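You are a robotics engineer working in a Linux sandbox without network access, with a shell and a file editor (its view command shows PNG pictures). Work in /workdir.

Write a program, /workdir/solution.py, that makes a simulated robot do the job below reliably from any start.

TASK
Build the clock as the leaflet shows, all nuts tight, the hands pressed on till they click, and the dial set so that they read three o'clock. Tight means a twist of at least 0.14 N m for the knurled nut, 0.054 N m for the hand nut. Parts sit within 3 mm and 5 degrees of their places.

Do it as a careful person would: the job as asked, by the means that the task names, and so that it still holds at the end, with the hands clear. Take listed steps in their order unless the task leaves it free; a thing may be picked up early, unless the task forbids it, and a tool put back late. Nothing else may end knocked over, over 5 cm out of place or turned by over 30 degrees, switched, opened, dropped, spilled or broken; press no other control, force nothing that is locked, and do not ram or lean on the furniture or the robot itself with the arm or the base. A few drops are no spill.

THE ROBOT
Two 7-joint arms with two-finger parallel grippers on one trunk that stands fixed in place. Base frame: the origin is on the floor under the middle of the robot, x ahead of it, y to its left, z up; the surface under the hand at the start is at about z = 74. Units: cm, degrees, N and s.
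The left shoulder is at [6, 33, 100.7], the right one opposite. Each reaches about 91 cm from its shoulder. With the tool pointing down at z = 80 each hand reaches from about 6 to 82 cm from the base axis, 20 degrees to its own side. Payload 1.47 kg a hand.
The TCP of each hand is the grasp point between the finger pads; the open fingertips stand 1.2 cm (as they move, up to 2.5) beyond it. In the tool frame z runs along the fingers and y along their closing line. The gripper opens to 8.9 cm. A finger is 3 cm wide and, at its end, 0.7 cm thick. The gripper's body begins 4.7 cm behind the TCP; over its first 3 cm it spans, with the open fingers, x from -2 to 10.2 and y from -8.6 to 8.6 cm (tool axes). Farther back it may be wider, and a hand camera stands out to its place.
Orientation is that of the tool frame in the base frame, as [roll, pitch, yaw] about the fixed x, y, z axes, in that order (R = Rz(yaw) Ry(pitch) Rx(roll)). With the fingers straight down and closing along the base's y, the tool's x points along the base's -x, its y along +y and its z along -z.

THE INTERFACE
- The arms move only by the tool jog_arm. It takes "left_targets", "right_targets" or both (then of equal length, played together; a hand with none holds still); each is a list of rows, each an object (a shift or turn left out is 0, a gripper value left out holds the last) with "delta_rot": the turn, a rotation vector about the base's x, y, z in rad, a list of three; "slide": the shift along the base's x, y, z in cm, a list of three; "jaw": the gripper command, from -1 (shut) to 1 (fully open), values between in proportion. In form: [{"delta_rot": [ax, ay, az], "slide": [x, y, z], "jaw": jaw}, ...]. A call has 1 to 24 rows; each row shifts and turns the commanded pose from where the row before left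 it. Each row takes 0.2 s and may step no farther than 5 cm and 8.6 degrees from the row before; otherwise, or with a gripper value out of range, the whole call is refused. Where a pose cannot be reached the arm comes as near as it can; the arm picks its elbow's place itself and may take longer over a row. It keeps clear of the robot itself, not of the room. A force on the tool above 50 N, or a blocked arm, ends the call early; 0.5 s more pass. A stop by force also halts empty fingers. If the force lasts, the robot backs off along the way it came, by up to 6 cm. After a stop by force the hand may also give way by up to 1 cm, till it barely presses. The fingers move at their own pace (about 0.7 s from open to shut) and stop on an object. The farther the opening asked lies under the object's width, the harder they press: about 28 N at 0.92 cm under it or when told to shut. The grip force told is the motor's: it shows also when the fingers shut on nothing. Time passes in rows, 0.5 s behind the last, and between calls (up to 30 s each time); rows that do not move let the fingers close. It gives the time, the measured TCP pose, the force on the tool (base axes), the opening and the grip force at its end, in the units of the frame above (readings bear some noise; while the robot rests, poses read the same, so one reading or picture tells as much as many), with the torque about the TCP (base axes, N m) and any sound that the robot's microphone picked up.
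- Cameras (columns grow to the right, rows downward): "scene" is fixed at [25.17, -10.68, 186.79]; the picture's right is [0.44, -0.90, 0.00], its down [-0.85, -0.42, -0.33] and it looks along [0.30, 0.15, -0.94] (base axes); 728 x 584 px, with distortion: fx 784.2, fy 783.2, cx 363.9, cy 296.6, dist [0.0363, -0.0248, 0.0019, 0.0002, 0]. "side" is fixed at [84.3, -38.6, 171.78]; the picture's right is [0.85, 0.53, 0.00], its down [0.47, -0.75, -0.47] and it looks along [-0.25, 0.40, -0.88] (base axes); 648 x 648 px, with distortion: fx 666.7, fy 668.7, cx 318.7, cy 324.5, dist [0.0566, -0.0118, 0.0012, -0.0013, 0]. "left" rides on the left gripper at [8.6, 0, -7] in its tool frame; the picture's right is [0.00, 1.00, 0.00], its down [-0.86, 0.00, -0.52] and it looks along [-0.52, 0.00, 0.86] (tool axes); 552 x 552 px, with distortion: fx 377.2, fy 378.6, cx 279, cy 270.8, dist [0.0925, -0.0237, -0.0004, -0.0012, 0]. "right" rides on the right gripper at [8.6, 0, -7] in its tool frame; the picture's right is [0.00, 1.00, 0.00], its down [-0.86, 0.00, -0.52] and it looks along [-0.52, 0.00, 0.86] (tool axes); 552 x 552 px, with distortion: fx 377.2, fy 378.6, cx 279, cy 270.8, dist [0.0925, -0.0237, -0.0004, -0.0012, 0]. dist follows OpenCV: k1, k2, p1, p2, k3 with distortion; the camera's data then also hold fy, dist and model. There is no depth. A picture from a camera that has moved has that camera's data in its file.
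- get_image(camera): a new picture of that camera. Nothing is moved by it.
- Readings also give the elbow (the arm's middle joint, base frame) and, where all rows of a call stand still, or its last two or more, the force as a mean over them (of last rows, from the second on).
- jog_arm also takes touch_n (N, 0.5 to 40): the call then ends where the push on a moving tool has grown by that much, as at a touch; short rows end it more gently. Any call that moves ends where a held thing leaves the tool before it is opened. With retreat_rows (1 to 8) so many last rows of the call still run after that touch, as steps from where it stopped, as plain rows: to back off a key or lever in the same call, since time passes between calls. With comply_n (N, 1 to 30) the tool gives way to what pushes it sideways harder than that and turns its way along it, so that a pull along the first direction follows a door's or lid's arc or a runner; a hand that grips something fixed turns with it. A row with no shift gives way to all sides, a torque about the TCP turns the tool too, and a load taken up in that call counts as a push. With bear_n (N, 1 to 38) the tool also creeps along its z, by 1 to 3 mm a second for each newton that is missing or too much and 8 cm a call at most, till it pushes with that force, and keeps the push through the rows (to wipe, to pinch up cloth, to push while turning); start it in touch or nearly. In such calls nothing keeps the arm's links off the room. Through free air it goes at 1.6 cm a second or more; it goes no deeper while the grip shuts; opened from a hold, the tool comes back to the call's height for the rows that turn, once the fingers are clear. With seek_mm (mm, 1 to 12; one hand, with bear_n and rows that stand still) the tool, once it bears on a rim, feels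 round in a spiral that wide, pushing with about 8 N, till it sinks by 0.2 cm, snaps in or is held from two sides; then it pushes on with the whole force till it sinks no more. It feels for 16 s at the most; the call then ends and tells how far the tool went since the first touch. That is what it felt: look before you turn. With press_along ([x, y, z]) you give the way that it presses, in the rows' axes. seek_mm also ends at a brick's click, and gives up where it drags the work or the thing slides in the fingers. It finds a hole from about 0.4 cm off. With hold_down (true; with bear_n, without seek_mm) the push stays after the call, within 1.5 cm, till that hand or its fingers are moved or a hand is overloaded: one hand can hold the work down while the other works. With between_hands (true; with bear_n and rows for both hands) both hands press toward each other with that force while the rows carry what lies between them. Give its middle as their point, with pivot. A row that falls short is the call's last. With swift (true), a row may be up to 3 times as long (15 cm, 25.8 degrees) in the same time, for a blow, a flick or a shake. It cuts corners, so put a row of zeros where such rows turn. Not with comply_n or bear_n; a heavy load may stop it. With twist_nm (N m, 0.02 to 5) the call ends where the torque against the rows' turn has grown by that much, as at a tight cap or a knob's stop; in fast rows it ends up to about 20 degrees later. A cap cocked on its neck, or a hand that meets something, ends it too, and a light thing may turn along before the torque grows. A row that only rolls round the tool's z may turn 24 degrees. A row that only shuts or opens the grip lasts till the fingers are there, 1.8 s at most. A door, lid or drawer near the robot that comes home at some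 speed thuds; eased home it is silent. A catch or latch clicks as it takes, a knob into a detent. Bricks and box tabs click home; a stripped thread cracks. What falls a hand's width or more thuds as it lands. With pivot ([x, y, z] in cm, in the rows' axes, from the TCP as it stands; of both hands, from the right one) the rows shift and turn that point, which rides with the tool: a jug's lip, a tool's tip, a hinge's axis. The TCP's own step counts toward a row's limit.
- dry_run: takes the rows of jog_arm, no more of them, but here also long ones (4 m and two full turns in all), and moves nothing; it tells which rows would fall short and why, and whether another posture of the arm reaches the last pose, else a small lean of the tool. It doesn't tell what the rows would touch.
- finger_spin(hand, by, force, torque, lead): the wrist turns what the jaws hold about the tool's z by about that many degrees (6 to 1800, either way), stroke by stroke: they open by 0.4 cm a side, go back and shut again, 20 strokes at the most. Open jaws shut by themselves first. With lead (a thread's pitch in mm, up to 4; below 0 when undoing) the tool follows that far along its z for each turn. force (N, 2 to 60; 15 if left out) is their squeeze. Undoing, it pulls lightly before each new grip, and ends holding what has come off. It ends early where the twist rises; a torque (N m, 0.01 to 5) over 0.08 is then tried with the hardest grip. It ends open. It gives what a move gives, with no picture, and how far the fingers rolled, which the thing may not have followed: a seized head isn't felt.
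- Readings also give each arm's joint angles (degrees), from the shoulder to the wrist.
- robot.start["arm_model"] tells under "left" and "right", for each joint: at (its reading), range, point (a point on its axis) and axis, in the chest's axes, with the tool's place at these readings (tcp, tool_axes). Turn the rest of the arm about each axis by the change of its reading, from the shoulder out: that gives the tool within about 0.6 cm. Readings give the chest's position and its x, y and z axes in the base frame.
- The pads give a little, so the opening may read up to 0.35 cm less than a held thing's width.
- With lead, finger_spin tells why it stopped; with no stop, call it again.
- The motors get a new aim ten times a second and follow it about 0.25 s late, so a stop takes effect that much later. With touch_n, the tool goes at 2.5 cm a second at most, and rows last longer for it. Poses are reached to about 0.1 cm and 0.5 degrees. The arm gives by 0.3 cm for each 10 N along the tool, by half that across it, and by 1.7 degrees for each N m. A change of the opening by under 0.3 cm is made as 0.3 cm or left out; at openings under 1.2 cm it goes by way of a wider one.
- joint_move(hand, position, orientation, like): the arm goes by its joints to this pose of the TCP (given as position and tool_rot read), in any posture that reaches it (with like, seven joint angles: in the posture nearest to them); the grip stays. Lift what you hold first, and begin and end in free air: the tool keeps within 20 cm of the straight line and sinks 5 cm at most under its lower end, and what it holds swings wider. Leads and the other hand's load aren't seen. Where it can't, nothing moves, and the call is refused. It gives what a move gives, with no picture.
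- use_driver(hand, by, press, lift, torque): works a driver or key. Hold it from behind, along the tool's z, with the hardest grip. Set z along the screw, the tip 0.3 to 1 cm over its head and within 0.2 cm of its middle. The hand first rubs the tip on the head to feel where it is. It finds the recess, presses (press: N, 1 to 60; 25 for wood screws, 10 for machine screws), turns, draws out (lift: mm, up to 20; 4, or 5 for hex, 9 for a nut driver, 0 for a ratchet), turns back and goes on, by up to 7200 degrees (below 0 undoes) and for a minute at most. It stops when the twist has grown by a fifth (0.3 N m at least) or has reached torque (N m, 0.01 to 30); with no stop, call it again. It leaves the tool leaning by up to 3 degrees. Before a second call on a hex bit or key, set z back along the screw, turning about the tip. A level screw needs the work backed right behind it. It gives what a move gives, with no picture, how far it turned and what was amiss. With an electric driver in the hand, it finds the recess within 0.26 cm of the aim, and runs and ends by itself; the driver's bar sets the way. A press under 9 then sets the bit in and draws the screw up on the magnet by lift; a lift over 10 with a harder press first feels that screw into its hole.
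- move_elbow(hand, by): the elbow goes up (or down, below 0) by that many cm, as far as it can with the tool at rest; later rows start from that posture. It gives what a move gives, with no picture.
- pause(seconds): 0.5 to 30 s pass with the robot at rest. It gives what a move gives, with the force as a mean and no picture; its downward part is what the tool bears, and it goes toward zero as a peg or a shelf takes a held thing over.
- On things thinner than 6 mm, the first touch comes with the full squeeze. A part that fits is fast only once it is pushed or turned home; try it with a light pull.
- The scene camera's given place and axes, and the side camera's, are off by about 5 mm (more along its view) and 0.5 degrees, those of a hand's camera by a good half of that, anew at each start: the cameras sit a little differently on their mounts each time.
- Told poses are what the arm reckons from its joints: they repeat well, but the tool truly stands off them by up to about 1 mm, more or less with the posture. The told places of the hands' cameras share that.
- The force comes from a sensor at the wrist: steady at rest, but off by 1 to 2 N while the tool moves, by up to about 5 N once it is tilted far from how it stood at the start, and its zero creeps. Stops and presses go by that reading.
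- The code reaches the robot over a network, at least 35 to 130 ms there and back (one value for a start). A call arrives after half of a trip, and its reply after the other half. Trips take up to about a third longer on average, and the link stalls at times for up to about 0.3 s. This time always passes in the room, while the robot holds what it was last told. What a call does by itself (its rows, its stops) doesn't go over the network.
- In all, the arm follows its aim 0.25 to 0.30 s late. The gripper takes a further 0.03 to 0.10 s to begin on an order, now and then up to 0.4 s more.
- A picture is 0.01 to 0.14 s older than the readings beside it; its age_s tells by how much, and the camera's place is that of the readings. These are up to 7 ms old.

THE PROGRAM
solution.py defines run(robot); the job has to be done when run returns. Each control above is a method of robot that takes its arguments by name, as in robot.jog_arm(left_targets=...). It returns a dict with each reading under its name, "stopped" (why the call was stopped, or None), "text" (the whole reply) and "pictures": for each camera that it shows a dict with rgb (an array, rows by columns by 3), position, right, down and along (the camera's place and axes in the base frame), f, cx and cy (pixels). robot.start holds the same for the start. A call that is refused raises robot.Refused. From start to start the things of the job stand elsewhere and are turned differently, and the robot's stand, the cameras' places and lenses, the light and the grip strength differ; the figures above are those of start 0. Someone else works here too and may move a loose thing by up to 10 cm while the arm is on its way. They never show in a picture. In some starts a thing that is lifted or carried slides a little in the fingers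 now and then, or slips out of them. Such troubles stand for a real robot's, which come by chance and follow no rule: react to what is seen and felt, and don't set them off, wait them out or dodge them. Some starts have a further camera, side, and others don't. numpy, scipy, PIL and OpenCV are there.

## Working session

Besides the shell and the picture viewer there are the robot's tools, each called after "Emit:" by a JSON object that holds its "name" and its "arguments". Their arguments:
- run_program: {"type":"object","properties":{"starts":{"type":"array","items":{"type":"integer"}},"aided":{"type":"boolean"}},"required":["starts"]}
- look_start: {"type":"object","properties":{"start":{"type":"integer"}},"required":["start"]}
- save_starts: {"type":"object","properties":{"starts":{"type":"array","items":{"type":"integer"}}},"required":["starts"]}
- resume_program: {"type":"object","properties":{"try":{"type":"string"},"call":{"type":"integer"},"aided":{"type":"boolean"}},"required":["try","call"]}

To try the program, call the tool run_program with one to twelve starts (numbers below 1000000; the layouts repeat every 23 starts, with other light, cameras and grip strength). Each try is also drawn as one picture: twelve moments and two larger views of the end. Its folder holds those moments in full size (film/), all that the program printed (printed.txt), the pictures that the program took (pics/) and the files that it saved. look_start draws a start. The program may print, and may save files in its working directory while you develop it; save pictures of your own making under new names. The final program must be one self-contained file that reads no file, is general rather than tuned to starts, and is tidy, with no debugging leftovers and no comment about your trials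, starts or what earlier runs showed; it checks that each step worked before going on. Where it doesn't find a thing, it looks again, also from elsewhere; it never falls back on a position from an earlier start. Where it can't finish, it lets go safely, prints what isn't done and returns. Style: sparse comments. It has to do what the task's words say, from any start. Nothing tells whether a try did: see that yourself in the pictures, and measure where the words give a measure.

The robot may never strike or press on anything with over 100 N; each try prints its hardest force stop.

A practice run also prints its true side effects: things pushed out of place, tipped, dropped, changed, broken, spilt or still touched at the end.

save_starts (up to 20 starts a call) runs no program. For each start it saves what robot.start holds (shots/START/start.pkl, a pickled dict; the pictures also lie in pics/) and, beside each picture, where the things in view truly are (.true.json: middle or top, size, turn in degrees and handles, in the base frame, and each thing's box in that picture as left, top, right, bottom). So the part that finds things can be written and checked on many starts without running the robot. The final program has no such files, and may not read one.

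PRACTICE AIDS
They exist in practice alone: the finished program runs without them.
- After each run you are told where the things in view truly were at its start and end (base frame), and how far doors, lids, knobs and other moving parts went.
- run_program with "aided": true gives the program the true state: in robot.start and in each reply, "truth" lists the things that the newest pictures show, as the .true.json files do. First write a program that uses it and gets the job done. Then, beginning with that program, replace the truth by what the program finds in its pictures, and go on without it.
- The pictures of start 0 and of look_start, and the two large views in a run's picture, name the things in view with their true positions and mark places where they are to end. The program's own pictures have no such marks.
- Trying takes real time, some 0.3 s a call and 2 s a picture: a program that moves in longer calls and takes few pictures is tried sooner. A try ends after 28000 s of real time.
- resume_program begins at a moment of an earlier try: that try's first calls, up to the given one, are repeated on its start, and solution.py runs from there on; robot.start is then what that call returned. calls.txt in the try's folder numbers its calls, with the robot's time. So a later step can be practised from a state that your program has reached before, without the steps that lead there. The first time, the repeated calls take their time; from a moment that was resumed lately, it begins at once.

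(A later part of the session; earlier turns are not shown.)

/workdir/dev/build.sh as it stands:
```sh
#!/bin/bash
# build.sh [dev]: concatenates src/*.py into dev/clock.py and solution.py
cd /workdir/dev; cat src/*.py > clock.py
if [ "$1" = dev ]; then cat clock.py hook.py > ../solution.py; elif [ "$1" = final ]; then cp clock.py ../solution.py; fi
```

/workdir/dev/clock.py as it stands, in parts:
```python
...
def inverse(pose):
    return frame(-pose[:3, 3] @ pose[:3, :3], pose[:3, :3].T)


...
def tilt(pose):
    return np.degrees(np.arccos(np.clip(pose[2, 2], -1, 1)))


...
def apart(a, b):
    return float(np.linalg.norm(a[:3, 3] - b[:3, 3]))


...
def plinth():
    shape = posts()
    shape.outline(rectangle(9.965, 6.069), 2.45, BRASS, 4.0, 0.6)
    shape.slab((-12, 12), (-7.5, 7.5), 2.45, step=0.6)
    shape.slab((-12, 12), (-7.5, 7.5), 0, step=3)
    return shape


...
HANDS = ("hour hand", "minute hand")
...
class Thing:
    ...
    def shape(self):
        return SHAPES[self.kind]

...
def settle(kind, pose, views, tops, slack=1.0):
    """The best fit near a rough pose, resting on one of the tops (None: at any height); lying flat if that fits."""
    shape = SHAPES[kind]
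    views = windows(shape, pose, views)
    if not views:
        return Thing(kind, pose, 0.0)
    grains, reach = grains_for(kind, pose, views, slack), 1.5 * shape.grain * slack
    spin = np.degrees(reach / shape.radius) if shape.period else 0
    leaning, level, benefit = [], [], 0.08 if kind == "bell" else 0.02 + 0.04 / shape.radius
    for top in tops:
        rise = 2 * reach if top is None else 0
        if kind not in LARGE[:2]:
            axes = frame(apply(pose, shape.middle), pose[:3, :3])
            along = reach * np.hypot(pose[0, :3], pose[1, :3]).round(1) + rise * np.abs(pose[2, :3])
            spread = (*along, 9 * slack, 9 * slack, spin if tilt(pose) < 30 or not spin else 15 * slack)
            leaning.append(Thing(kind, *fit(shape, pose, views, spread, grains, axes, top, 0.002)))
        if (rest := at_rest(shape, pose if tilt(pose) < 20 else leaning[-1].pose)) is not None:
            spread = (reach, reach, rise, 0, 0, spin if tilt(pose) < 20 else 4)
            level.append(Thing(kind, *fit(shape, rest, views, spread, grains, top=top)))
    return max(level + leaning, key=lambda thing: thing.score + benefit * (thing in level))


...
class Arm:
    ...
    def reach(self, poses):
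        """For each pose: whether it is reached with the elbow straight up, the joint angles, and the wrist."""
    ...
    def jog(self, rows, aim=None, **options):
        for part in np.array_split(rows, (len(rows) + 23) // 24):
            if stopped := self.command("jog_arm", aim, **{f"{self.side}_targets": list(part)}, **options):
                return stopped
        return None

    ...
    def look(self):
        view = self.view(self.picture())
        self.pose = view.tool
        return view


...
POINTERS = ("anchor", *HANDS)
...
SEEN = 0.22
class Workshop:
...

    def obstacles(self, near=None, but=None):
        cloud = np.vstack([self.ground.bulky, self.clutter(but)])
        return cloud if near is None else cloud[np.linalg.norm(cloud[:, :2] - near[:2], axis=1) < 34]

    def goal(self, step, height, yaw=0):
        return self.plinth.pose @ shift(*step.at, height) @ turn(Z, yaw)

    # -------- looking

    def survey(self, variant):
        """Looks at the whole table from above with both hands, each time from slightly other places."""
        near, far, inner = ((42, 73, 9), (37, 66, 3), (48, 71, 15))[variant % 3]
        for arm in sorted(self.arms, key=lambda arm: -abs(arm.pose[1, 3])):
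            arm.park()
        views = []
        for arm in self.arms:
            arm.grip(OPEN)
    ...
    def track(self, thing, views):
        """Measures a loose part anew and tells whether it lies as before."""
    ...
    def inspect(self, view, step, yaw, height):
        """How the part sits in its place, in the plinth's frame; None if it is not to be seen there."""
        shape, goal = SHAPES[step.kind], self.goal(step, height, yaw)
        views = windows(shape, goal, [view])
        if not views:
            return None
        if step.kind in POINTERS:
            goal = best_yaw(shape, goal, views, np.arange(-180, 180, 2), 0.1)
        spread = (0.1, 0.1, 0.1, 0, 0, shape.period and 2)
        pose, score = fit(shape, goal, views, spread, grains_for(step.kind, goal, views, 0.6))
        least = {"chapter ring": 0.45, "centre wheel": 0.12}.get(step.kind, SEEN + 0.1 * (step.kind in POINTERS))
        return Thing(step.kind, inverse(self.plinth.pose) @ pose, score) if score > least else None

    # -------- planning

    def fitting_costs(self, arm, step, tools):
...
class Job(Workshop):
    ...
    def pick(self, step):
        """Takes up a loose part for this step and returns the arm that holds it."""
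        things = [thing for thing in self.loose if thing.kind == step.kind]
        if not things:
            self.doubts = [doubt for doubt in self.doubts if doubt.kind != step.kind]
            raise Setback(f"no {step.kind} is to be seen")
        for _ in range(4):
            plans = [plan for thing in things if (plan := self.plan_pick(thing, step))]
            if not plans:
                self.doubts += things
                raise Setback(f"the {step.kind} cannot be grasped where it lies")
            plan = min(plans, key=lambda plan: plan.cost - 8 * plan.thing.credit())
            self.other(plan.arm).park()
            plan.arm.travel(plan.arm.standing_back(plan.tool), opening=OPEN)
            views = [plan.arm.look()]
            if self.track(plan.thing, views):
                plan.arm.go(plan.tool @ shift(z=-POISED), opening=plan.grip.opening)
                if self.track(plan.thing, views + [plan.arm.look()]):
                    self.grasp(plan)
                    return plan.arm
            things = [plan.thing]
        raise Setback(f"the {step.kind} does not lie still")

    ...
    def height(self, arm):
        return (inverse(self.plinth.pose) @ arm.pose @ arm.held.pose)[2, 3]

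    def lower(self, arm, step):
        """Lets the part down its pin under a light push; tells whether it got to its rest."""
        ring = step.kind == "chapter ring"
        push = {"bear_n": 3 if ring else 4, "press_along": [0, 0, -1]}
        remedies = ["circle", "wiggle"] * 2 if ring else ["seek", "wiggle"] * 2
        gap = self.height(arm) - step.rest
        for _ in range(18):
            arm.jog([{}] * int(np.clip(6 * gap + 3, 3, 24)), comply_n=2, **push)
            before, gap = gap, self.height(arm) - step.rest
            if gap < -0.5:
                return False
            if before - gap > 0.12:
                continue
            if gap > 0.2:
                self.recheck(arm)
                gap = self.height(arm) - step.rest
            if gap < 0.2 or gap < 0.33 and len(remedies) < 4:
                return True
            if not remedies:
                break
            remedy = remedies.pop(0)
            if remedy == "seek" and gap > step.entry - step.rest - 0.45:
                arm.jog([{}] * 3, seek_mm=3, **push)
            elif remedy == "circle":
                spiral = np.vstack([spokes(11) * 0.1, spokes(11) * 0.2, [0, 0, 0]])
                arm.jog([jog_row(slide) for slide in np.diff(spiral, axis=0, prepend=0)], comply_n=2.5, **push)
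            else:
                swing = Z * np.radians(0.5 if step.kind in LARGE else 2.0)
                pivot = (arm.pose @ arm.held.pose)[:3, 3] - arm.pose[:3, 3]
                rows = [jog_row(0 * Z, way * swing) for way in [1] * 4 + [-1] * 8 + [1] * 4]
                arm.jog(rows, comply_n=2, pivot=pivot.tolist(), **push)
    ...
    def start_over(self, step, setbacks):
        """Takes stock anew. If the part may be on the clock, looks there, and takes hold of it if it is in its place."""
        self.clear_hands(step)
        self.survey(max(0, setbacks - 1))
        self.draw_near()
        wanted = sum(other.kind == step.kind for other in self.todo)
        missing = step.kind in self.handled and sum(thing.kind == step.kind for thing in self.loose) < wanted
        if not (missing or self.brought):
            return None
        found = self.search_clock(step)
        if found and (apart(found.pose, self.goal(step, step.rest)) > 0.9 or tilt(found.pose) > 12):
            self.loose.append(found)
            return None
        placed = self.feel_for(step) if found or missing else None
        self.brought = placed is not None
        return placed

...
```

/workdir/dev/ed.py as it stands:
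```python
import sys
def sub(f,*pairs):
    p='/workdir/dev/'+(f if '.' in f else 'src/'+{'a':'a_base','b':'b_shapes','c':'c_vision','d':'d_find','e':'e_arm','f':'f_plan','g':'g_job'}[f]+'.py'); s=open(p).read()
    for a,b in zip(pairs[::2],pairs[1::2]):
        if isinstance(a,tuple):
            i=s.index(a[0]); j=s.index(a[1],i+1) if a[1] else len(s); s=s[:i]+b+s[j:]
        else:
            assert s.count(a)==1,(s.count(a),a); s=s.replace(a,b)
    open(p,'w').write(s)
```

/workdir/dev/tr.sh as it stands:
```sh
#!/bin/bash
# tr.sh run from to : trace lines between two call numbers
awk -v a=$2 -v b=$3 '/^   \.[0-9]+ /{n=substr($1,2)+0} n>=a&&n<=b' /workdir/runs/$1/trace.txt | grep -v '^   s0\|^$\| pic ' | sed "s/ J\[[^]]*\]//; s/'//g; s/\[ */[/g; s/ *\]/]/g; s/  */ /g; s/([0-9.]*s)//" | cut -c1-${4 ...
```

```bash
cd /workdir/dev; grep -n "=== hand nut" ../runs/021_start70/trace.txt; n=$(grep "=== hand nut" ../runs/021_start70/trace.txt | head -1 | sed 's/.*call \([0-9]*\).*/\1/'); ./tr.sh 021_start70 $((n+12)) 475 160 | head -60; echo; ./tr.sh 021_start70 318 331 170
```

```text
638:=== hand nut (call 430, 664s, cpu 45)
 .442 683s jog_a l14 p[56.76 -17.41 79.77] F[-0.1 0.6 0.3] w1.66 
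 .443 686s jog_a l13 p[45.18 3.05 80.12] F[-0.2 0.4 0.] w1.66 
 .444 687s jog_a l2 p[45.18 3.02 80.11] F[-0.2 0.5 0.] w1.66 
 .445 688s jog_a l5 {touch_n: 5} p[45.17 2.97 78.31] F[0.4 0.7 0.2] w1.66 
 .446 691s jog_a l11 {touch_n: 3.5} p[45.22 2.95 77.05] F[-0.1 0.9 1.] w1.66 
 .447 692s jog_a l1 p[45.22 2.96 76.94] F[0.3 0.6 0.3] w3.18 
 .448 694s jog_a l6 p[44.26 2.56 79.94] F[-0.2 0.9 -0.2] w3.18 
plan_pick: cost 0.6 left direct True w1.6 pitch 0 lean 0
 .449 697s jog_a l10 p[44.28 2.53 97.04] F[0. 0.5 0.] w3.18 
 .450 700s joint l0 p[44.98 3.02 97.04] F[-0.5 0.9 -0.4] w3.18 
 .451 702s jog_a l7 p[44.98 2.97 87.71] F[-0.6 0.8 -0.4] w8.88 
track: True s0.84 hand nut at [45.13 2.99 74.] y45 t0 | err [-0.07 -0.01 0.04] y0.0 true tilt 0 foot 74.0
 .453 704s jog_a l5 p[45.24 3.02 81.23] F[-0.6 0.5 -0.4] w3.15 
track: True s0.84 hand nut at [45.1 3.01 74.] y45 t0 | err [-0.1 0.01 0.04] y0.0 true tilt 0 foot 74.0
 .455 705s jog_a l2 p[45.13 3.01 80.19] F[-0.3 0.5 -0.5] w3.15 
 .456 707s jog_a l9 {touch_n: 7} p[45.18 2.99 76.64] F[0. 0.3 -0.4] w3.15 
 .457 709s jog_a l1 p[45.19 2.99 76.65] F[0.1 0.3 -0.2] w1.66 
gauge: s0.75 inhand [-0.13 0. 2.72] lean 0.0 hand nut at [45.01 3.09 73.96] y45 t0 | err [-0.19 0.09 -0.1] y0.0 true tilt 0 foot 74.0
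 .459 711s jog_a l6 p[45.16 2.98 79.68] F[-0.8 0.4 -0.9] w1.66 
 .460 712s jog_a l3 p[45.15 2.98 82.48] F[-0.6 0.3 -0.4] w1.66 
 .461 714s jog_a l9 p[61.48 3.19 89.52] F[-0.1 0.6 -0.5] w1.63 
 .462 715s jog_a l2 p[61.46 3.2 89.52] F[-0.2 0.6 -0.5] w1.63 
recheck: slid 0.00 hand nut at [61.26 3.28 86.82] y59 t0 | err [-0.24 0.09 -0.24] y0.0 true tilt 0 foot 87.0
track_plinth: s0.45 plinth at [62.47 3.43 74.08] y-91 t0 | err [-0.03 0.13 0.13] y0.1 true tilt 0 foot 74.0
 .464 716s jog_a l2 p[61.15 3.44 89.48] F[-0.3 0.4 -0.5] w1.63 
 .465 718s jog_a l5 p[61.19 3.39 88.52] F[-0.6 0.5 -0.7] w1.63 
 .466 720s jog_a l7 {comply_n: 2, bear_n: 4} p[61.27 3.39 87.98] F[-1.5 1.4 4.2] w1.63 
 .467 721s jog_a l3 {comply_n: 2, bear_n: 4} p[61.26 3.39 87.97] F[0. 0.7 3.6] w1.63 
lower: True dz 0.12 off [0.19 -0.01]
 .468 723s jog_a l1 p[61.25 3.39 87.96] F[-0.5 0.5 -0.2] w2.55 
 .469 724s jog_a l5 p[61.19 3.35 89.74] F[-0.1 0.6 -0.8] w2.55 
 .470 725s jog_a l2 p[61.19 3.43 91.72] F[-0.4 0.6 -0.6] w4.44 
inspect: None
## fitted the hand nut
 .472 726s jog_a l1 p[61.18 3.42 91.71] F[-0.4 0.6 -0.5] w5.44 
 .473 728s jog_a l6 p[61.14 3.43 94.67] F[-0.2 0.6 -0.2] w5.44 
 .474 729s jog_a l4 p[61.17 3.42 96.9] F[-0.5 0.4 -0.2] w5.44 
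 .475 732s joint l0 p[38.15 43.05 99.55] F[0.2 0.5 -0.2] w5.44 
## the clock is built

 .318 507s jog_a r1 p[56.43 3.59 83.92] F[0. 0.1 -0.3] w3.48 
 .319 508s jog_a r5 p[56.44 3.56 85.89] F[0.1 -0.1 -0.2] w3.48 
 .320 510s jog_a r3 p[56.38 3.61 90.08] F[0.2 0.1 -0.3] w4.48 
inspect: s0.73 dz -0.09 yaw 0.2 chapter ring at [61.15 3.56 81.96] y-91 t0 | err [0.15 0.06 0.01] y0.3 true tilt 0 foot 82.0
## fitted the chapter ring
=== hour hand (call 321, 510s, cpu 34)
plan_pick: cost 5.6 left direct True w1.4 pitch 0 lean 0
 .322 512s jog_a r6 p[56.41 3.58 97.06] F[0. -0.3 -0.1] w4.48 
 .323 514s joint r0 p[38.2 -46.98 99.57] F[0.2 -0.1 -0.3] w4.48 
 .324 517s joint l0 p[69.51 24.62 97.05] F[-0.4 1.2 -0.6] w4.48 
 .325 519s jog_a l8 p[75.91 23.83 87.84] F[-0.6 0.8 -0.4] w8.88 
track: True s0.76 hour hand at [77.69 22.65 74.] y-156 t0 | err [-0.02 0.02 0.] y0.9 true tilt 0 foot 74.0
 .327 521s jog_a l5 p[77.45 23.48 81.29] F[-0.7 0.7 0.] w2.89 
track: True s0.76 hour hand at [77.65 22.69 74.05] y-154 t4 | err [-0.01 -0. 0.12] y2.8 true tilt 0 foot 74.0
 .329 522s jog_a l2 p[77.42 23.48 81.15] F[-0.4 0.7 -0.8] w2.89 
 .330 523s jog_a l10 {touch_n: 7} p[77.17 23.47 79.81] F[-0.6 0.7 -0.4] w2.89 
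## setback: the fingers missed the hour hand
 .331 524s jog_a l1 p[77.17 23.47 79.82] F[-0.7 0.7 -0.3] w3.89 
```

```bash
cd /workdir/runs; grep -h -B1 -A2 "seek_mm" 01[4-9]*/trace.txt 02*/trace.txt | sed "s/ J\[[^]]*\]//; s/'//g; s/\[ */[/g; s/ *\]/]/g; s/  */ /g" | cut -c1-260 | head -40; for k in "knurled nut" "hand nut"; do echo $k; for f in 01[5-9]*/trace.txt 02*/trace.txt; do awk -v k="=== $k" 'index($0,"===")==1{on=index($0,k)==1} on&&/^lower/{printf "%s ", $4}' $f; done; echo; done
```

```text
 .301 446s jog_a l4 {comply_n: 2, bear_n: 4} p[62.33 15.01 84.28] F[-2.1 0.1 3.7] w2.12 
 .302 448s jog_a l3 {seek_mm: 3, bear_n: 4} p[62.26 15.06 83.7] F[-0.3 -0.8 0.8] w2.12 STOP stopped in row 3 (left hand): it sank and bears again, or is held from two sides; the commanded pose is now the measured one 
 {the left tool went since the first touch: [-0.06, 0.04, -0.58], stopped in row 3 (left hand): it sank and bears again, or is held from two sides; the commanded pose is now the measured one}
 .303 450s jog_a l4 {comply_n: 2, bear_n: 4} p[62.26 15.06 83.7] F[-2. -0.2 4.2] w2.12 
--
 .369 575s jog_a r4 {comply_n: 2, bear_n: 4} p[61.49 -10.26 84.95] F[-2.2 -0.9 3.7] w2.20 
 .370 581s jog_a r3 {seek_mm: 3, bear_n: 4} p[61.38 -10.35 84.46] F[0.5 0.1 -0.1] w2.20 STOP stopped in row 3 (right hand): it sank and bears again, or is held from two sides; the commanded pose is now the measured one 
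 {the right tool went since the first touch: [-0.1, -0.08, -0.46], stopped in row 3 (right hand): it sank and bears again, or is held from two sides; the commanded pose is now the measured one}
 .371 583s jog_a r4 {comply_n: 2, bear_n: 4} p[61.38 -10.35 84.45] F[-2.3 -0.9 4.8] w2.20 
--
 .473 726s jog_a r6 {comply_n: 2, bear_n: 4} p[57.78 -1.87 84.59] F[0.2 0.9 3.2] w2.56 
 .474 738s jog_a r3 {seek_mm: 3, bear_n: 4} p[57.86 -1.85 84.08] F[1.7 0.5 0.7] w2.56 STOP stopped in row 3 (right hand): it sank and bears again, or is held from two sides; the commanded pose is now the measured one 
 {the right tool went since the first touch: [0.06, 0.04, -0.52], stopped in row 3 (right hand): it sank and bears again, or is held from two sides; the commanded pose is now the measured one}
 .475 740s jog_a r4 {comply_n: 2, bear_n: 4} p[57.9 -1.84 84.06] F[0. -0.9 3.6] w2.56 
--
 .521 809s jog_a l20 {comply_n: 2, bear_n: 4} p[62.16 -3.1 88.52] F[-1.4 -0.7 3.9] w1.48 
 .522 815s jog_a l3 {seek_mm: 3, bear_n: 4} p[62.21 -2.6 87.83] F[0.1 -0.9 -0.4] w1.40 STOP stopped in row 3 (left hand): it sank and bears again, or is held from two sides; the commanded pose is now the measured one 
 {the left tool went since the first touch: [0.07, 0.49, -0.69], stopped in row 3 (left hand): it sank and bears again, or is held from two sides; the commanded pose is now the measured one}
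 .523 819s jog_a l15 {comply_n: 2, bear_n: 4} p[62.2 -2.6 87.82] F[0. -0.1 2.9] w1.40 
--
recheck(0.1s): slid 0.00 front plate at [61.13 8.46 85.37] y90 t0 | err [-0.17 -0.04 -0.08] y0.8 true tilt 1 foot 85.5
 .234 392s jog_a r3 {seek_mm: 3, bear_n: 4} p[61.13 8.5 83.76] F[0.2 0.8 -1.2] w1.28 STOP stopped in row 3 (right hand): it sank and bears again, or is held from two sides; the commanded pose is now the measured one 
 {the right tool went since the first touch: [-0.13, -0.02, -4.7], stopped in row 3 (right hand): it sank and bears again, or is held from two sides; the commanded pose is now the measured one}
 .235 394s jog_a r3 {comply_n: 2, bear_n: 4} p[61.14 8.5 83.76] F[-1.5 -0.7 2.1] w1.28 
--
recheck(0.1s): slid 0.00 bell at [67.18 17.22 79.94] y-20 t0 | err [-0.21 0.02 -0.26] y0.0 true tilt 0 foot 80.2
 .312 513s jog_a l3 {seek_mm: 3, bear_n: 4} p[67.2 17.33 80.94] F[-0.4 0.2 1.] w4.64 STOP stopped in row 3 (left hand): it sank and bears again, or is held from two sides; the commanded pose is now the measured one 
 {the left tool went since the first touch: [-0.22, 0.13, -1.6], stopped in row 3 (left hand): it sank and bears again, or is held from two sides; the commanded pose is now the measured one}
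 .313 514s jog_a l3 {comply_n: 2, bear_n: 4} p[67.22 17.32 80.94] F[-1.8 0.8 3.9] w4.64 
--
recheck(0.1s): slid 0.00 knurled nut at [67.15 16.94 81.47] y-20 t0 | err [-0.05 0.04 -0.23] y0.0 true tilt 1 foot 81.7
 .339 554s jog_a l3 {seek_mm: 3, bear_n: 4} p[67.18 17.24 83.72] F[0.5 -0.9 0.8] w2.18 STOP stopped in row 3 (left hand): it sank and bears again, or is held from two sides; the commanded pose is now the measured one 
 {the left tool went since the first touch: [-0.11, 0.37, -0.71], stopped in row 3 (left hand): it sank and bears again, or is held from two sides; the commanded pose is now the measured one}
 .340 555s jog_a l3 {comply_n: 2, bear_n: 4} p[67.18 17.25 83.72] F[-1.3 0. 3.8] w2.18 
--
recheck(0.1s): slid 0.00 copper wheel at [43.26 3.88 80.67] y-79 t0 | err [-0.06 -0.23 0.07] y0.0 true tilt 0 foot 80.6
 .144 245s jog_a l3 {seek_mm: 3, bear_n: 4} p[43.16 3.83 81.79] F[0.2 -0.6 -0.2] w1.16 STOP stopped in row 3 (left hand): it sank and bears again, or is held from two sides; the commanded pose is now the measured one 
 {the left tool went since the first touch: [-0.03, -0.19, -4.1], stopped in row 3 (left hand): it sank and bears again, or is held from two sides; the commanded pose is now the measured one}
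 .145 247s jog_a l4 {comply_n: 2, bear_n: 4} p[43.18 3.8 81.79] F[-1.2 0.7 4.6] w1.16 
--
knurled nut
0.17 0.02 -0.02 0.08 0.00 0.12 0.33 0.30 0.17 0.05 0.03 -0.05 0.20 0.12 -0.14 0.17 0.05 0.07 0.12 -0.01 0.13 0.14 0.12 0.12 0.18 0.16 -0.08 0.19 0.11 0.12 0.10 0.08 0.10 0.14 -0.02 0.18 0.06 0.08 0.11 0.08 -0.05 0.15 0.14 0.01 0.14 -0.14 -0.09 0.05 0.05 0.02 0.09 0.10 0.04 0.04 -0.01 -0.05 0.17 0.14 0.01 
hand nut
0.13 0.18 -0.28 -0.02 0.13 0.12 0.02 -0.02 0.10 0.07 -0.05 0.13 0.12 -0.02 0.04 0.07 0.10 
```

```bash
cd /workdir/runs; for k in "chapter ring" "hour hand" "minute hand" "bell" "front plate"; do echo $k; for f in 01[5-9]*/trace.txt 02*/trace.txt; do awk -v k="=== $k" 'index($0,"===")==1{on=index($0,k)==1; r=""} on&&/comply_n.: 2.5/{r=r"c"} on&&/pivot/{r=r"w"} on&&/seek_mm/{r=r"s"} on&&/^lower/{printf "%s%s ", $4, r}' $f; done; echo; done; grep -h "^inspect.*chapter" 01[5-9]*/trace.txt 02*/trace.txt | awk '{printf "%s/%s/%s ", $2,$4,$NF}'; echo; grep -h "^track_plinth" 019*/trace.txt 021*/trace.txt | sed 's/.*err \[\(.*\)\] y.*/\1/' | awk '{x+=$1*$1;y+=$2*$2;z+=$3;zz+=$3*$3;n++} END{print n,sqrt(x/n),sqrt(y/n),z/n,sqrt(zz/n-z*z/n/n)}'
```

```text
chapter ring
0.18 0.09 0.07 0.14 0.16 0.04 0.04 0.19 0.12 0.03 -0.02 -0.02c 0.10 -0.04 0.07 0.03 -0.08 -0.07 
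hour hand
0.10 0.10 0.17 -0.02 0.11 0.07 0.11 -0.04 -0.04 0.03 -0.02 0.08sw 0.09 0.14 -0.01 0.16 0.05 -0.00 0.18 0.10 -0.02s 
minute hand
-0.12 0.12 0.19 -0.06 0.09 0.15s -0.05 0.14 0.20w 0.03 -0.61sw -0.04 0.05 0.19w -0.06 0.00 -0.06 0.16s 
bell
-0.04 0.07s 0.24s -0.01 0.07 0.01 0.04 0.16 0.13 -0.00 0.07 0.06 0.11 0.05 0.02 0.19s 0.07 0.00 -0.04 0.03 
front plate
0.14 -0.11s -0.06 0.11 0.19 0.04 0.01 0.02 0.09 0.15 0.01 0.01 0.03 0.07 0.02 0.02 0.04 -0.02 -0.00 0.12 0.15 
s0.80/0.01/82.0 s0.73/0.05/82.0 s0.76/0.06/82.0 s0.77/0.06/82.0 s0.75/-0.10/82.0 s0.69/-0.02/82.0 s0.71/0.02/82.0 s0.76/-0.03/82.0 s0.62/0.02/82.0 s0.68/-0.03/82.0 s0.73/0.03/82.0 s0.70/0.05/82.0 s0.78/0.01/82.0 s0.73/-0.09/82.0 s0.77/0.04/82.0 s0.72/-0.01/82.0 s0.76/0.01/82.0 s0.70/-0.05/82.0 
215 0.0978157 0.105804 0.0383721 0.0425867
```

```bash
cd /workdir/dev; cat > e6.py <<'EOF'
from ed import sub
sub('d','''0.08 if kind == "bell" else 0.02 + 0.04 / shape.radius''','''0.07 if kind in ("bell", *HANDS) else 0.02 + 0.04 / shape.radius''')
sub('g',
'''        gap = self.height(arm) - step.rest
        for _ in range(18):''','''        gap = self.height(arm) - step.rest
        # A nut sinks too little for its height alone to tell that it has found the stud.
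        centred = not step.lead
        for _ in range(18):''',
'''            if gap < 0.2 or gap < 0.33 and len(remedies) < 4:''','''            if centred and gap < (0.2 if len(remedies) == 4 else 0.35):''',
'''            if remedy == "seek" and gap > step.entry - step.rest - 0.45:
                arm.jog([{}] * 3, seek_mm=3, **push)''','''            if remedy == "seek" and (step.lead or gap > step.entry - step.rest - 0.45):
                centred |= "held from two sides" in str(arm.jog([{}] * 3, seek_mm=3, **push))''',
'''                if self.track(plan.thing, views + [plan.arm.look()]):''','''                if self.track(plan.thing, views + [plan.arm.look()]) and plan.arm.reach([plan.tool])[0][0]:''',
'''        spread = (0.1, 0.1, 0.1, 0, 0, shape.period and 2)
''','''        ring = step.kind == "chapter ring"
        spread = (0.1, 0.1, 0.25 if ring else 0.1, 0, 0, shape.period and 2)
''',
'''        least = {"chapter ring": 0.45, "centre wheel": 0.12}.get(step.kind, SEEN + 0.1 * (step.kind in POINTERS))
        return Thing(step.kind, inverse(self.plinth.pose) @ pose, score) if score > least else None
''','''        least = {"chapter ring": 0.45, "centre wheel": 0.12}.get(step.kind, SEEN + 0.1 * (step.kind in POINTERS))
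        if score < least or ring and (pose - goal)[2, 3] > 0.27:
            return None
        return Thing(step.kind, inverse(self.plinth.pose) @ pose, score)
''',
'''        if found and (apart(found.pose, self.goal(step, step.rest)) > 0.9 or tilt(found.pose) > 12):
''','''        if found and not self.in_place(found, step):
''',
'''    # -------- looking
''','''    def in_place(self, thing, step):
        x, y, z = (inverse(self.goal(step, 0)) @ thing.pose)[:3, 3]
        leaning = np.radians(tilt(thing.pose)) * thing.shape.radius > 0.4
        return np.hypot(x, y) < 0.45 and step.seat - 0.5 < z < step.rest + 0.3 and not leaning

    # -------- looking
''')
EOF
python e6.py;  echo '{"state": "021_start70/state430.pkl"}' > cfg.json; ./build.sh dev
```

```text
(no output)
```

Emit:
{"name": "resume_program", "arguments": {"try": "021_start70", "call": 430, "aided": true}}

```text
start 70: the program ran to its end; ended at 887 s after 52 calls; force stops 0; side effects: none; picture: runs/022_start70/film.png
truly, at the start (base frame, cm): clock plinth middle [62.6, 3.5, 79.7], turned -90.0 degrees; spring barrel middle [64.7, 53.2, 76.1], turned -164.0 degrees; centre wheel middle [48.7, 11.7, 76.1], turned 92.0 degrees; copper wheel middle [76.8, 35.7, 76.1], turned -27.0 degrees; escape wheel middle [76.2, 12.9, 76.1], turned -38.0 degrees; clock anchor middle [50.4, -11.9, 76.1], turned 93.0 degrees; front plate middle [52.5, -42.1, 74.8], turned 143.0 degrees; chapter ring middle [68.5, -29.6, 75.5], turned -109.0 degrees; clock bell middle [44.2, 38.4, 75.4], turned -144.0 degrees; knurled nut middle [48.3, -3.5, 74.6], turned 8.0 degrees; knurled nut middle [78.3, -41.4, 74.6], turned 34.0 degrees; hour hand middle [76.3, 22.0, 74.5], turned -157.0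 degrees; minute hand middle [46.3, 39.1, 74.5], turned -115.0 degrees; hand nut middle [75.8, -0.7, 74.5], turned 96.0 degrees; knurled nut middle [54.8, -38.1, 74.6], turned 64.0 degrees; plate rest middle [55.1, -23.5, 74.7], turned -90.0 degrees
truly, at the end (base frame, cm): clock plinth middle [62.5, 3.3, 79.7], turned -91.0 degrees; spring barrel middle [61.1, 6.9, 78.6], turned 114.0 degrees; centre wheel middle [61.0, 3.4, 78.6], turned 12.0 degrees; copper wheel middle [59.0, 1.2, 78.6], turned 52.0 degrees; escape wheel middle [60.0, -1.3, 78.6], turned -89.0 degrees; clock anchor middle [62.5, -1.4, 78.6], turned -91.0 degrees; front plate middle [61.0, 3.4, 81.6], turned 89.0 degrees; chapter ring middle [61.0, 3.5, 82.1], turned -91.0 degrees; clock bell middle [67.1, 12.0, 79.5], turned 136.0 degrees; knurled nut middle [61.1, 11.2, 82.4], turned -31.0 degrees; knurled nut middle [67.1, 12.1, 81.6], turned 63.0 degrees; hour hand middle [61.0, 1.8, 83.0], turned -90.0 degrees; minute hand middle [63.4, 3.3, 84.0], turned -92.0 degrees; hand nut middle [61.0, 3.4, 85.1], turned 153.0 degrees; knurled nut middle [60.9, -4.4, 82.4], turned 139.0 degrees; wheel board middle [61.1, 31.0, 75.2], turned -90.0 degrees
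[482 887s] the clock is built
calls 482 pics 8 sim 887s cpu 3s mem 166MB
```

```bash
cd /workdir/dev; ./tr.sh 022_start70 461 500 220
```

```text
 .461 714s jog_a l9 p[61.41 3.33 89.43] F[-0.4 0.4 0.] w1.63 
 .462 715s jog_a l2 p[61.39 3.33 89.43] F[-0.3 0.6 -0.2] w1.63 
recheck: slid 0.00 hand nut at [61.25 3.37 86.75] y59 t0 | err [-0.15 -0.03 0.09] y0.0 true tilt 0 foot 86.7
track_plinth: s0.46 plinth at [62.49 3.43 74.08] y-91 t0 | err [-0.01 0.13 0.13] y0.2 true tilt 0 foot 74.0
 .464 716s jog_a l2 p[61.12 3.37 89.53] F[-0.5 0.5 -0.3] w1.63 
 .465 718s jog_a l5 p[61.11 3.39 88.58] F[-0.3 0.7 0.] w1.63 
 .466 720s jog_a l7 {comply_n: 2, bear_n: 4} p[61. 3.33 87.8] F[-1.6 -1.3 1.8] w1.63 
 .467 721s jog_a l3 {comply_n: 2, bear_n: 4} p[61. 3.33 87.8] F[-2.4 -1.5 3.5] w1.63 
 .468 726s jog_a l3 {seek_mm: 3, bear_n: 4} p[60.99 3.34 87.8] F[-0.1 -0.4 0.9] w1.63 STOP stopped in row 3 (left hand): it sank and bears again, or is held from two sides; the commanded pose is now the measured one 
 {the left tool went since the first touch: [-0.02, 0.01, 0.0], stopped in row 3 (left hand): it sank and bears again, or is held from two sides; the commanded pose is now the measured one}
 .469 727s jog_a l3 {comply_n: 2, bear_n: 4} p[60.99 3.34 87.8] F[-2.3 1.1 4.8] w1.63 
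lower: True dz -0.05 off [-0.04 -0.09]
 .470 728s jog_a l1 p[60.98 3.34 87.79] F[-0.2 0.5 -0.1] w2.48 
 .471 729s jog_a l2 {touch_n: 5} p[60.95 3.37 87.56] F[-0.5 0.4 -0.4] w2.48 
 .472 789s finge l0 {by: 1100, lead: 0.8, torque: 0.11} p[61.06 3.33 87.39] F[-0.1 0.5 -0.5] w2.55 
 {fingers rolled: 1070.0, strokes: 7}
 .473 858s finge l0 {by: 1100, lead: 0.8, torque: 0.11} p[61.01 3.35 87.12] F[0. 0.5 -0.6] w2.55 
 {fingers rolled: 1080.0, strokes: 7}
 .474 877s finge l0 {by: 1100, lead: 0.8, torque: 0.11} p[60.98 3.36 87.11] F[0. 0.8 -0.1] w2.55 STOP the twist at the wrist rose to the torque asked for 
 {fingers rolled: 2.0, strokes: 2}
 .475 878s jog_a l1 p[60.98 3.36 87.11] F[-0.1 0.9 -0.2] w2.55 
 .476 879s jog_a l5 p[60.98 3.39 89.17] F[-0.5 0.5 -0.6] w2.55 
 .477 880s jog_a l2 p[60.94 3.35 91.14] F[-0.3 0.7 -0.5] w4.44 
inspect: s0.60 dz 0.04 yaw 150.0 hand nut at [60.9 3.36 84.68] y59 t0 | err [-0.1 -0.04 0.12] y0.0 true tilt 0 foot 84.6
## fitted the hand nut
 .479 881s jog_a l1 p[60.94 3.35 91.13] F[-0.3 0.7 -0.5] w5.44 
 .480 883s jog_a l6 p[60.94 3.39 94.12] F[-0.3 0.5 -0.2] w5.44 
 .481 884s jog_a l4 p[60.94 3.34 96.96] F[-0.3 0.5 -0.3] w5.44 
 .482 887s joint l0 p[38.14 43.04 99.59] F[0.2 0.6 -0.1] w5.44 
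## the clock is built
```

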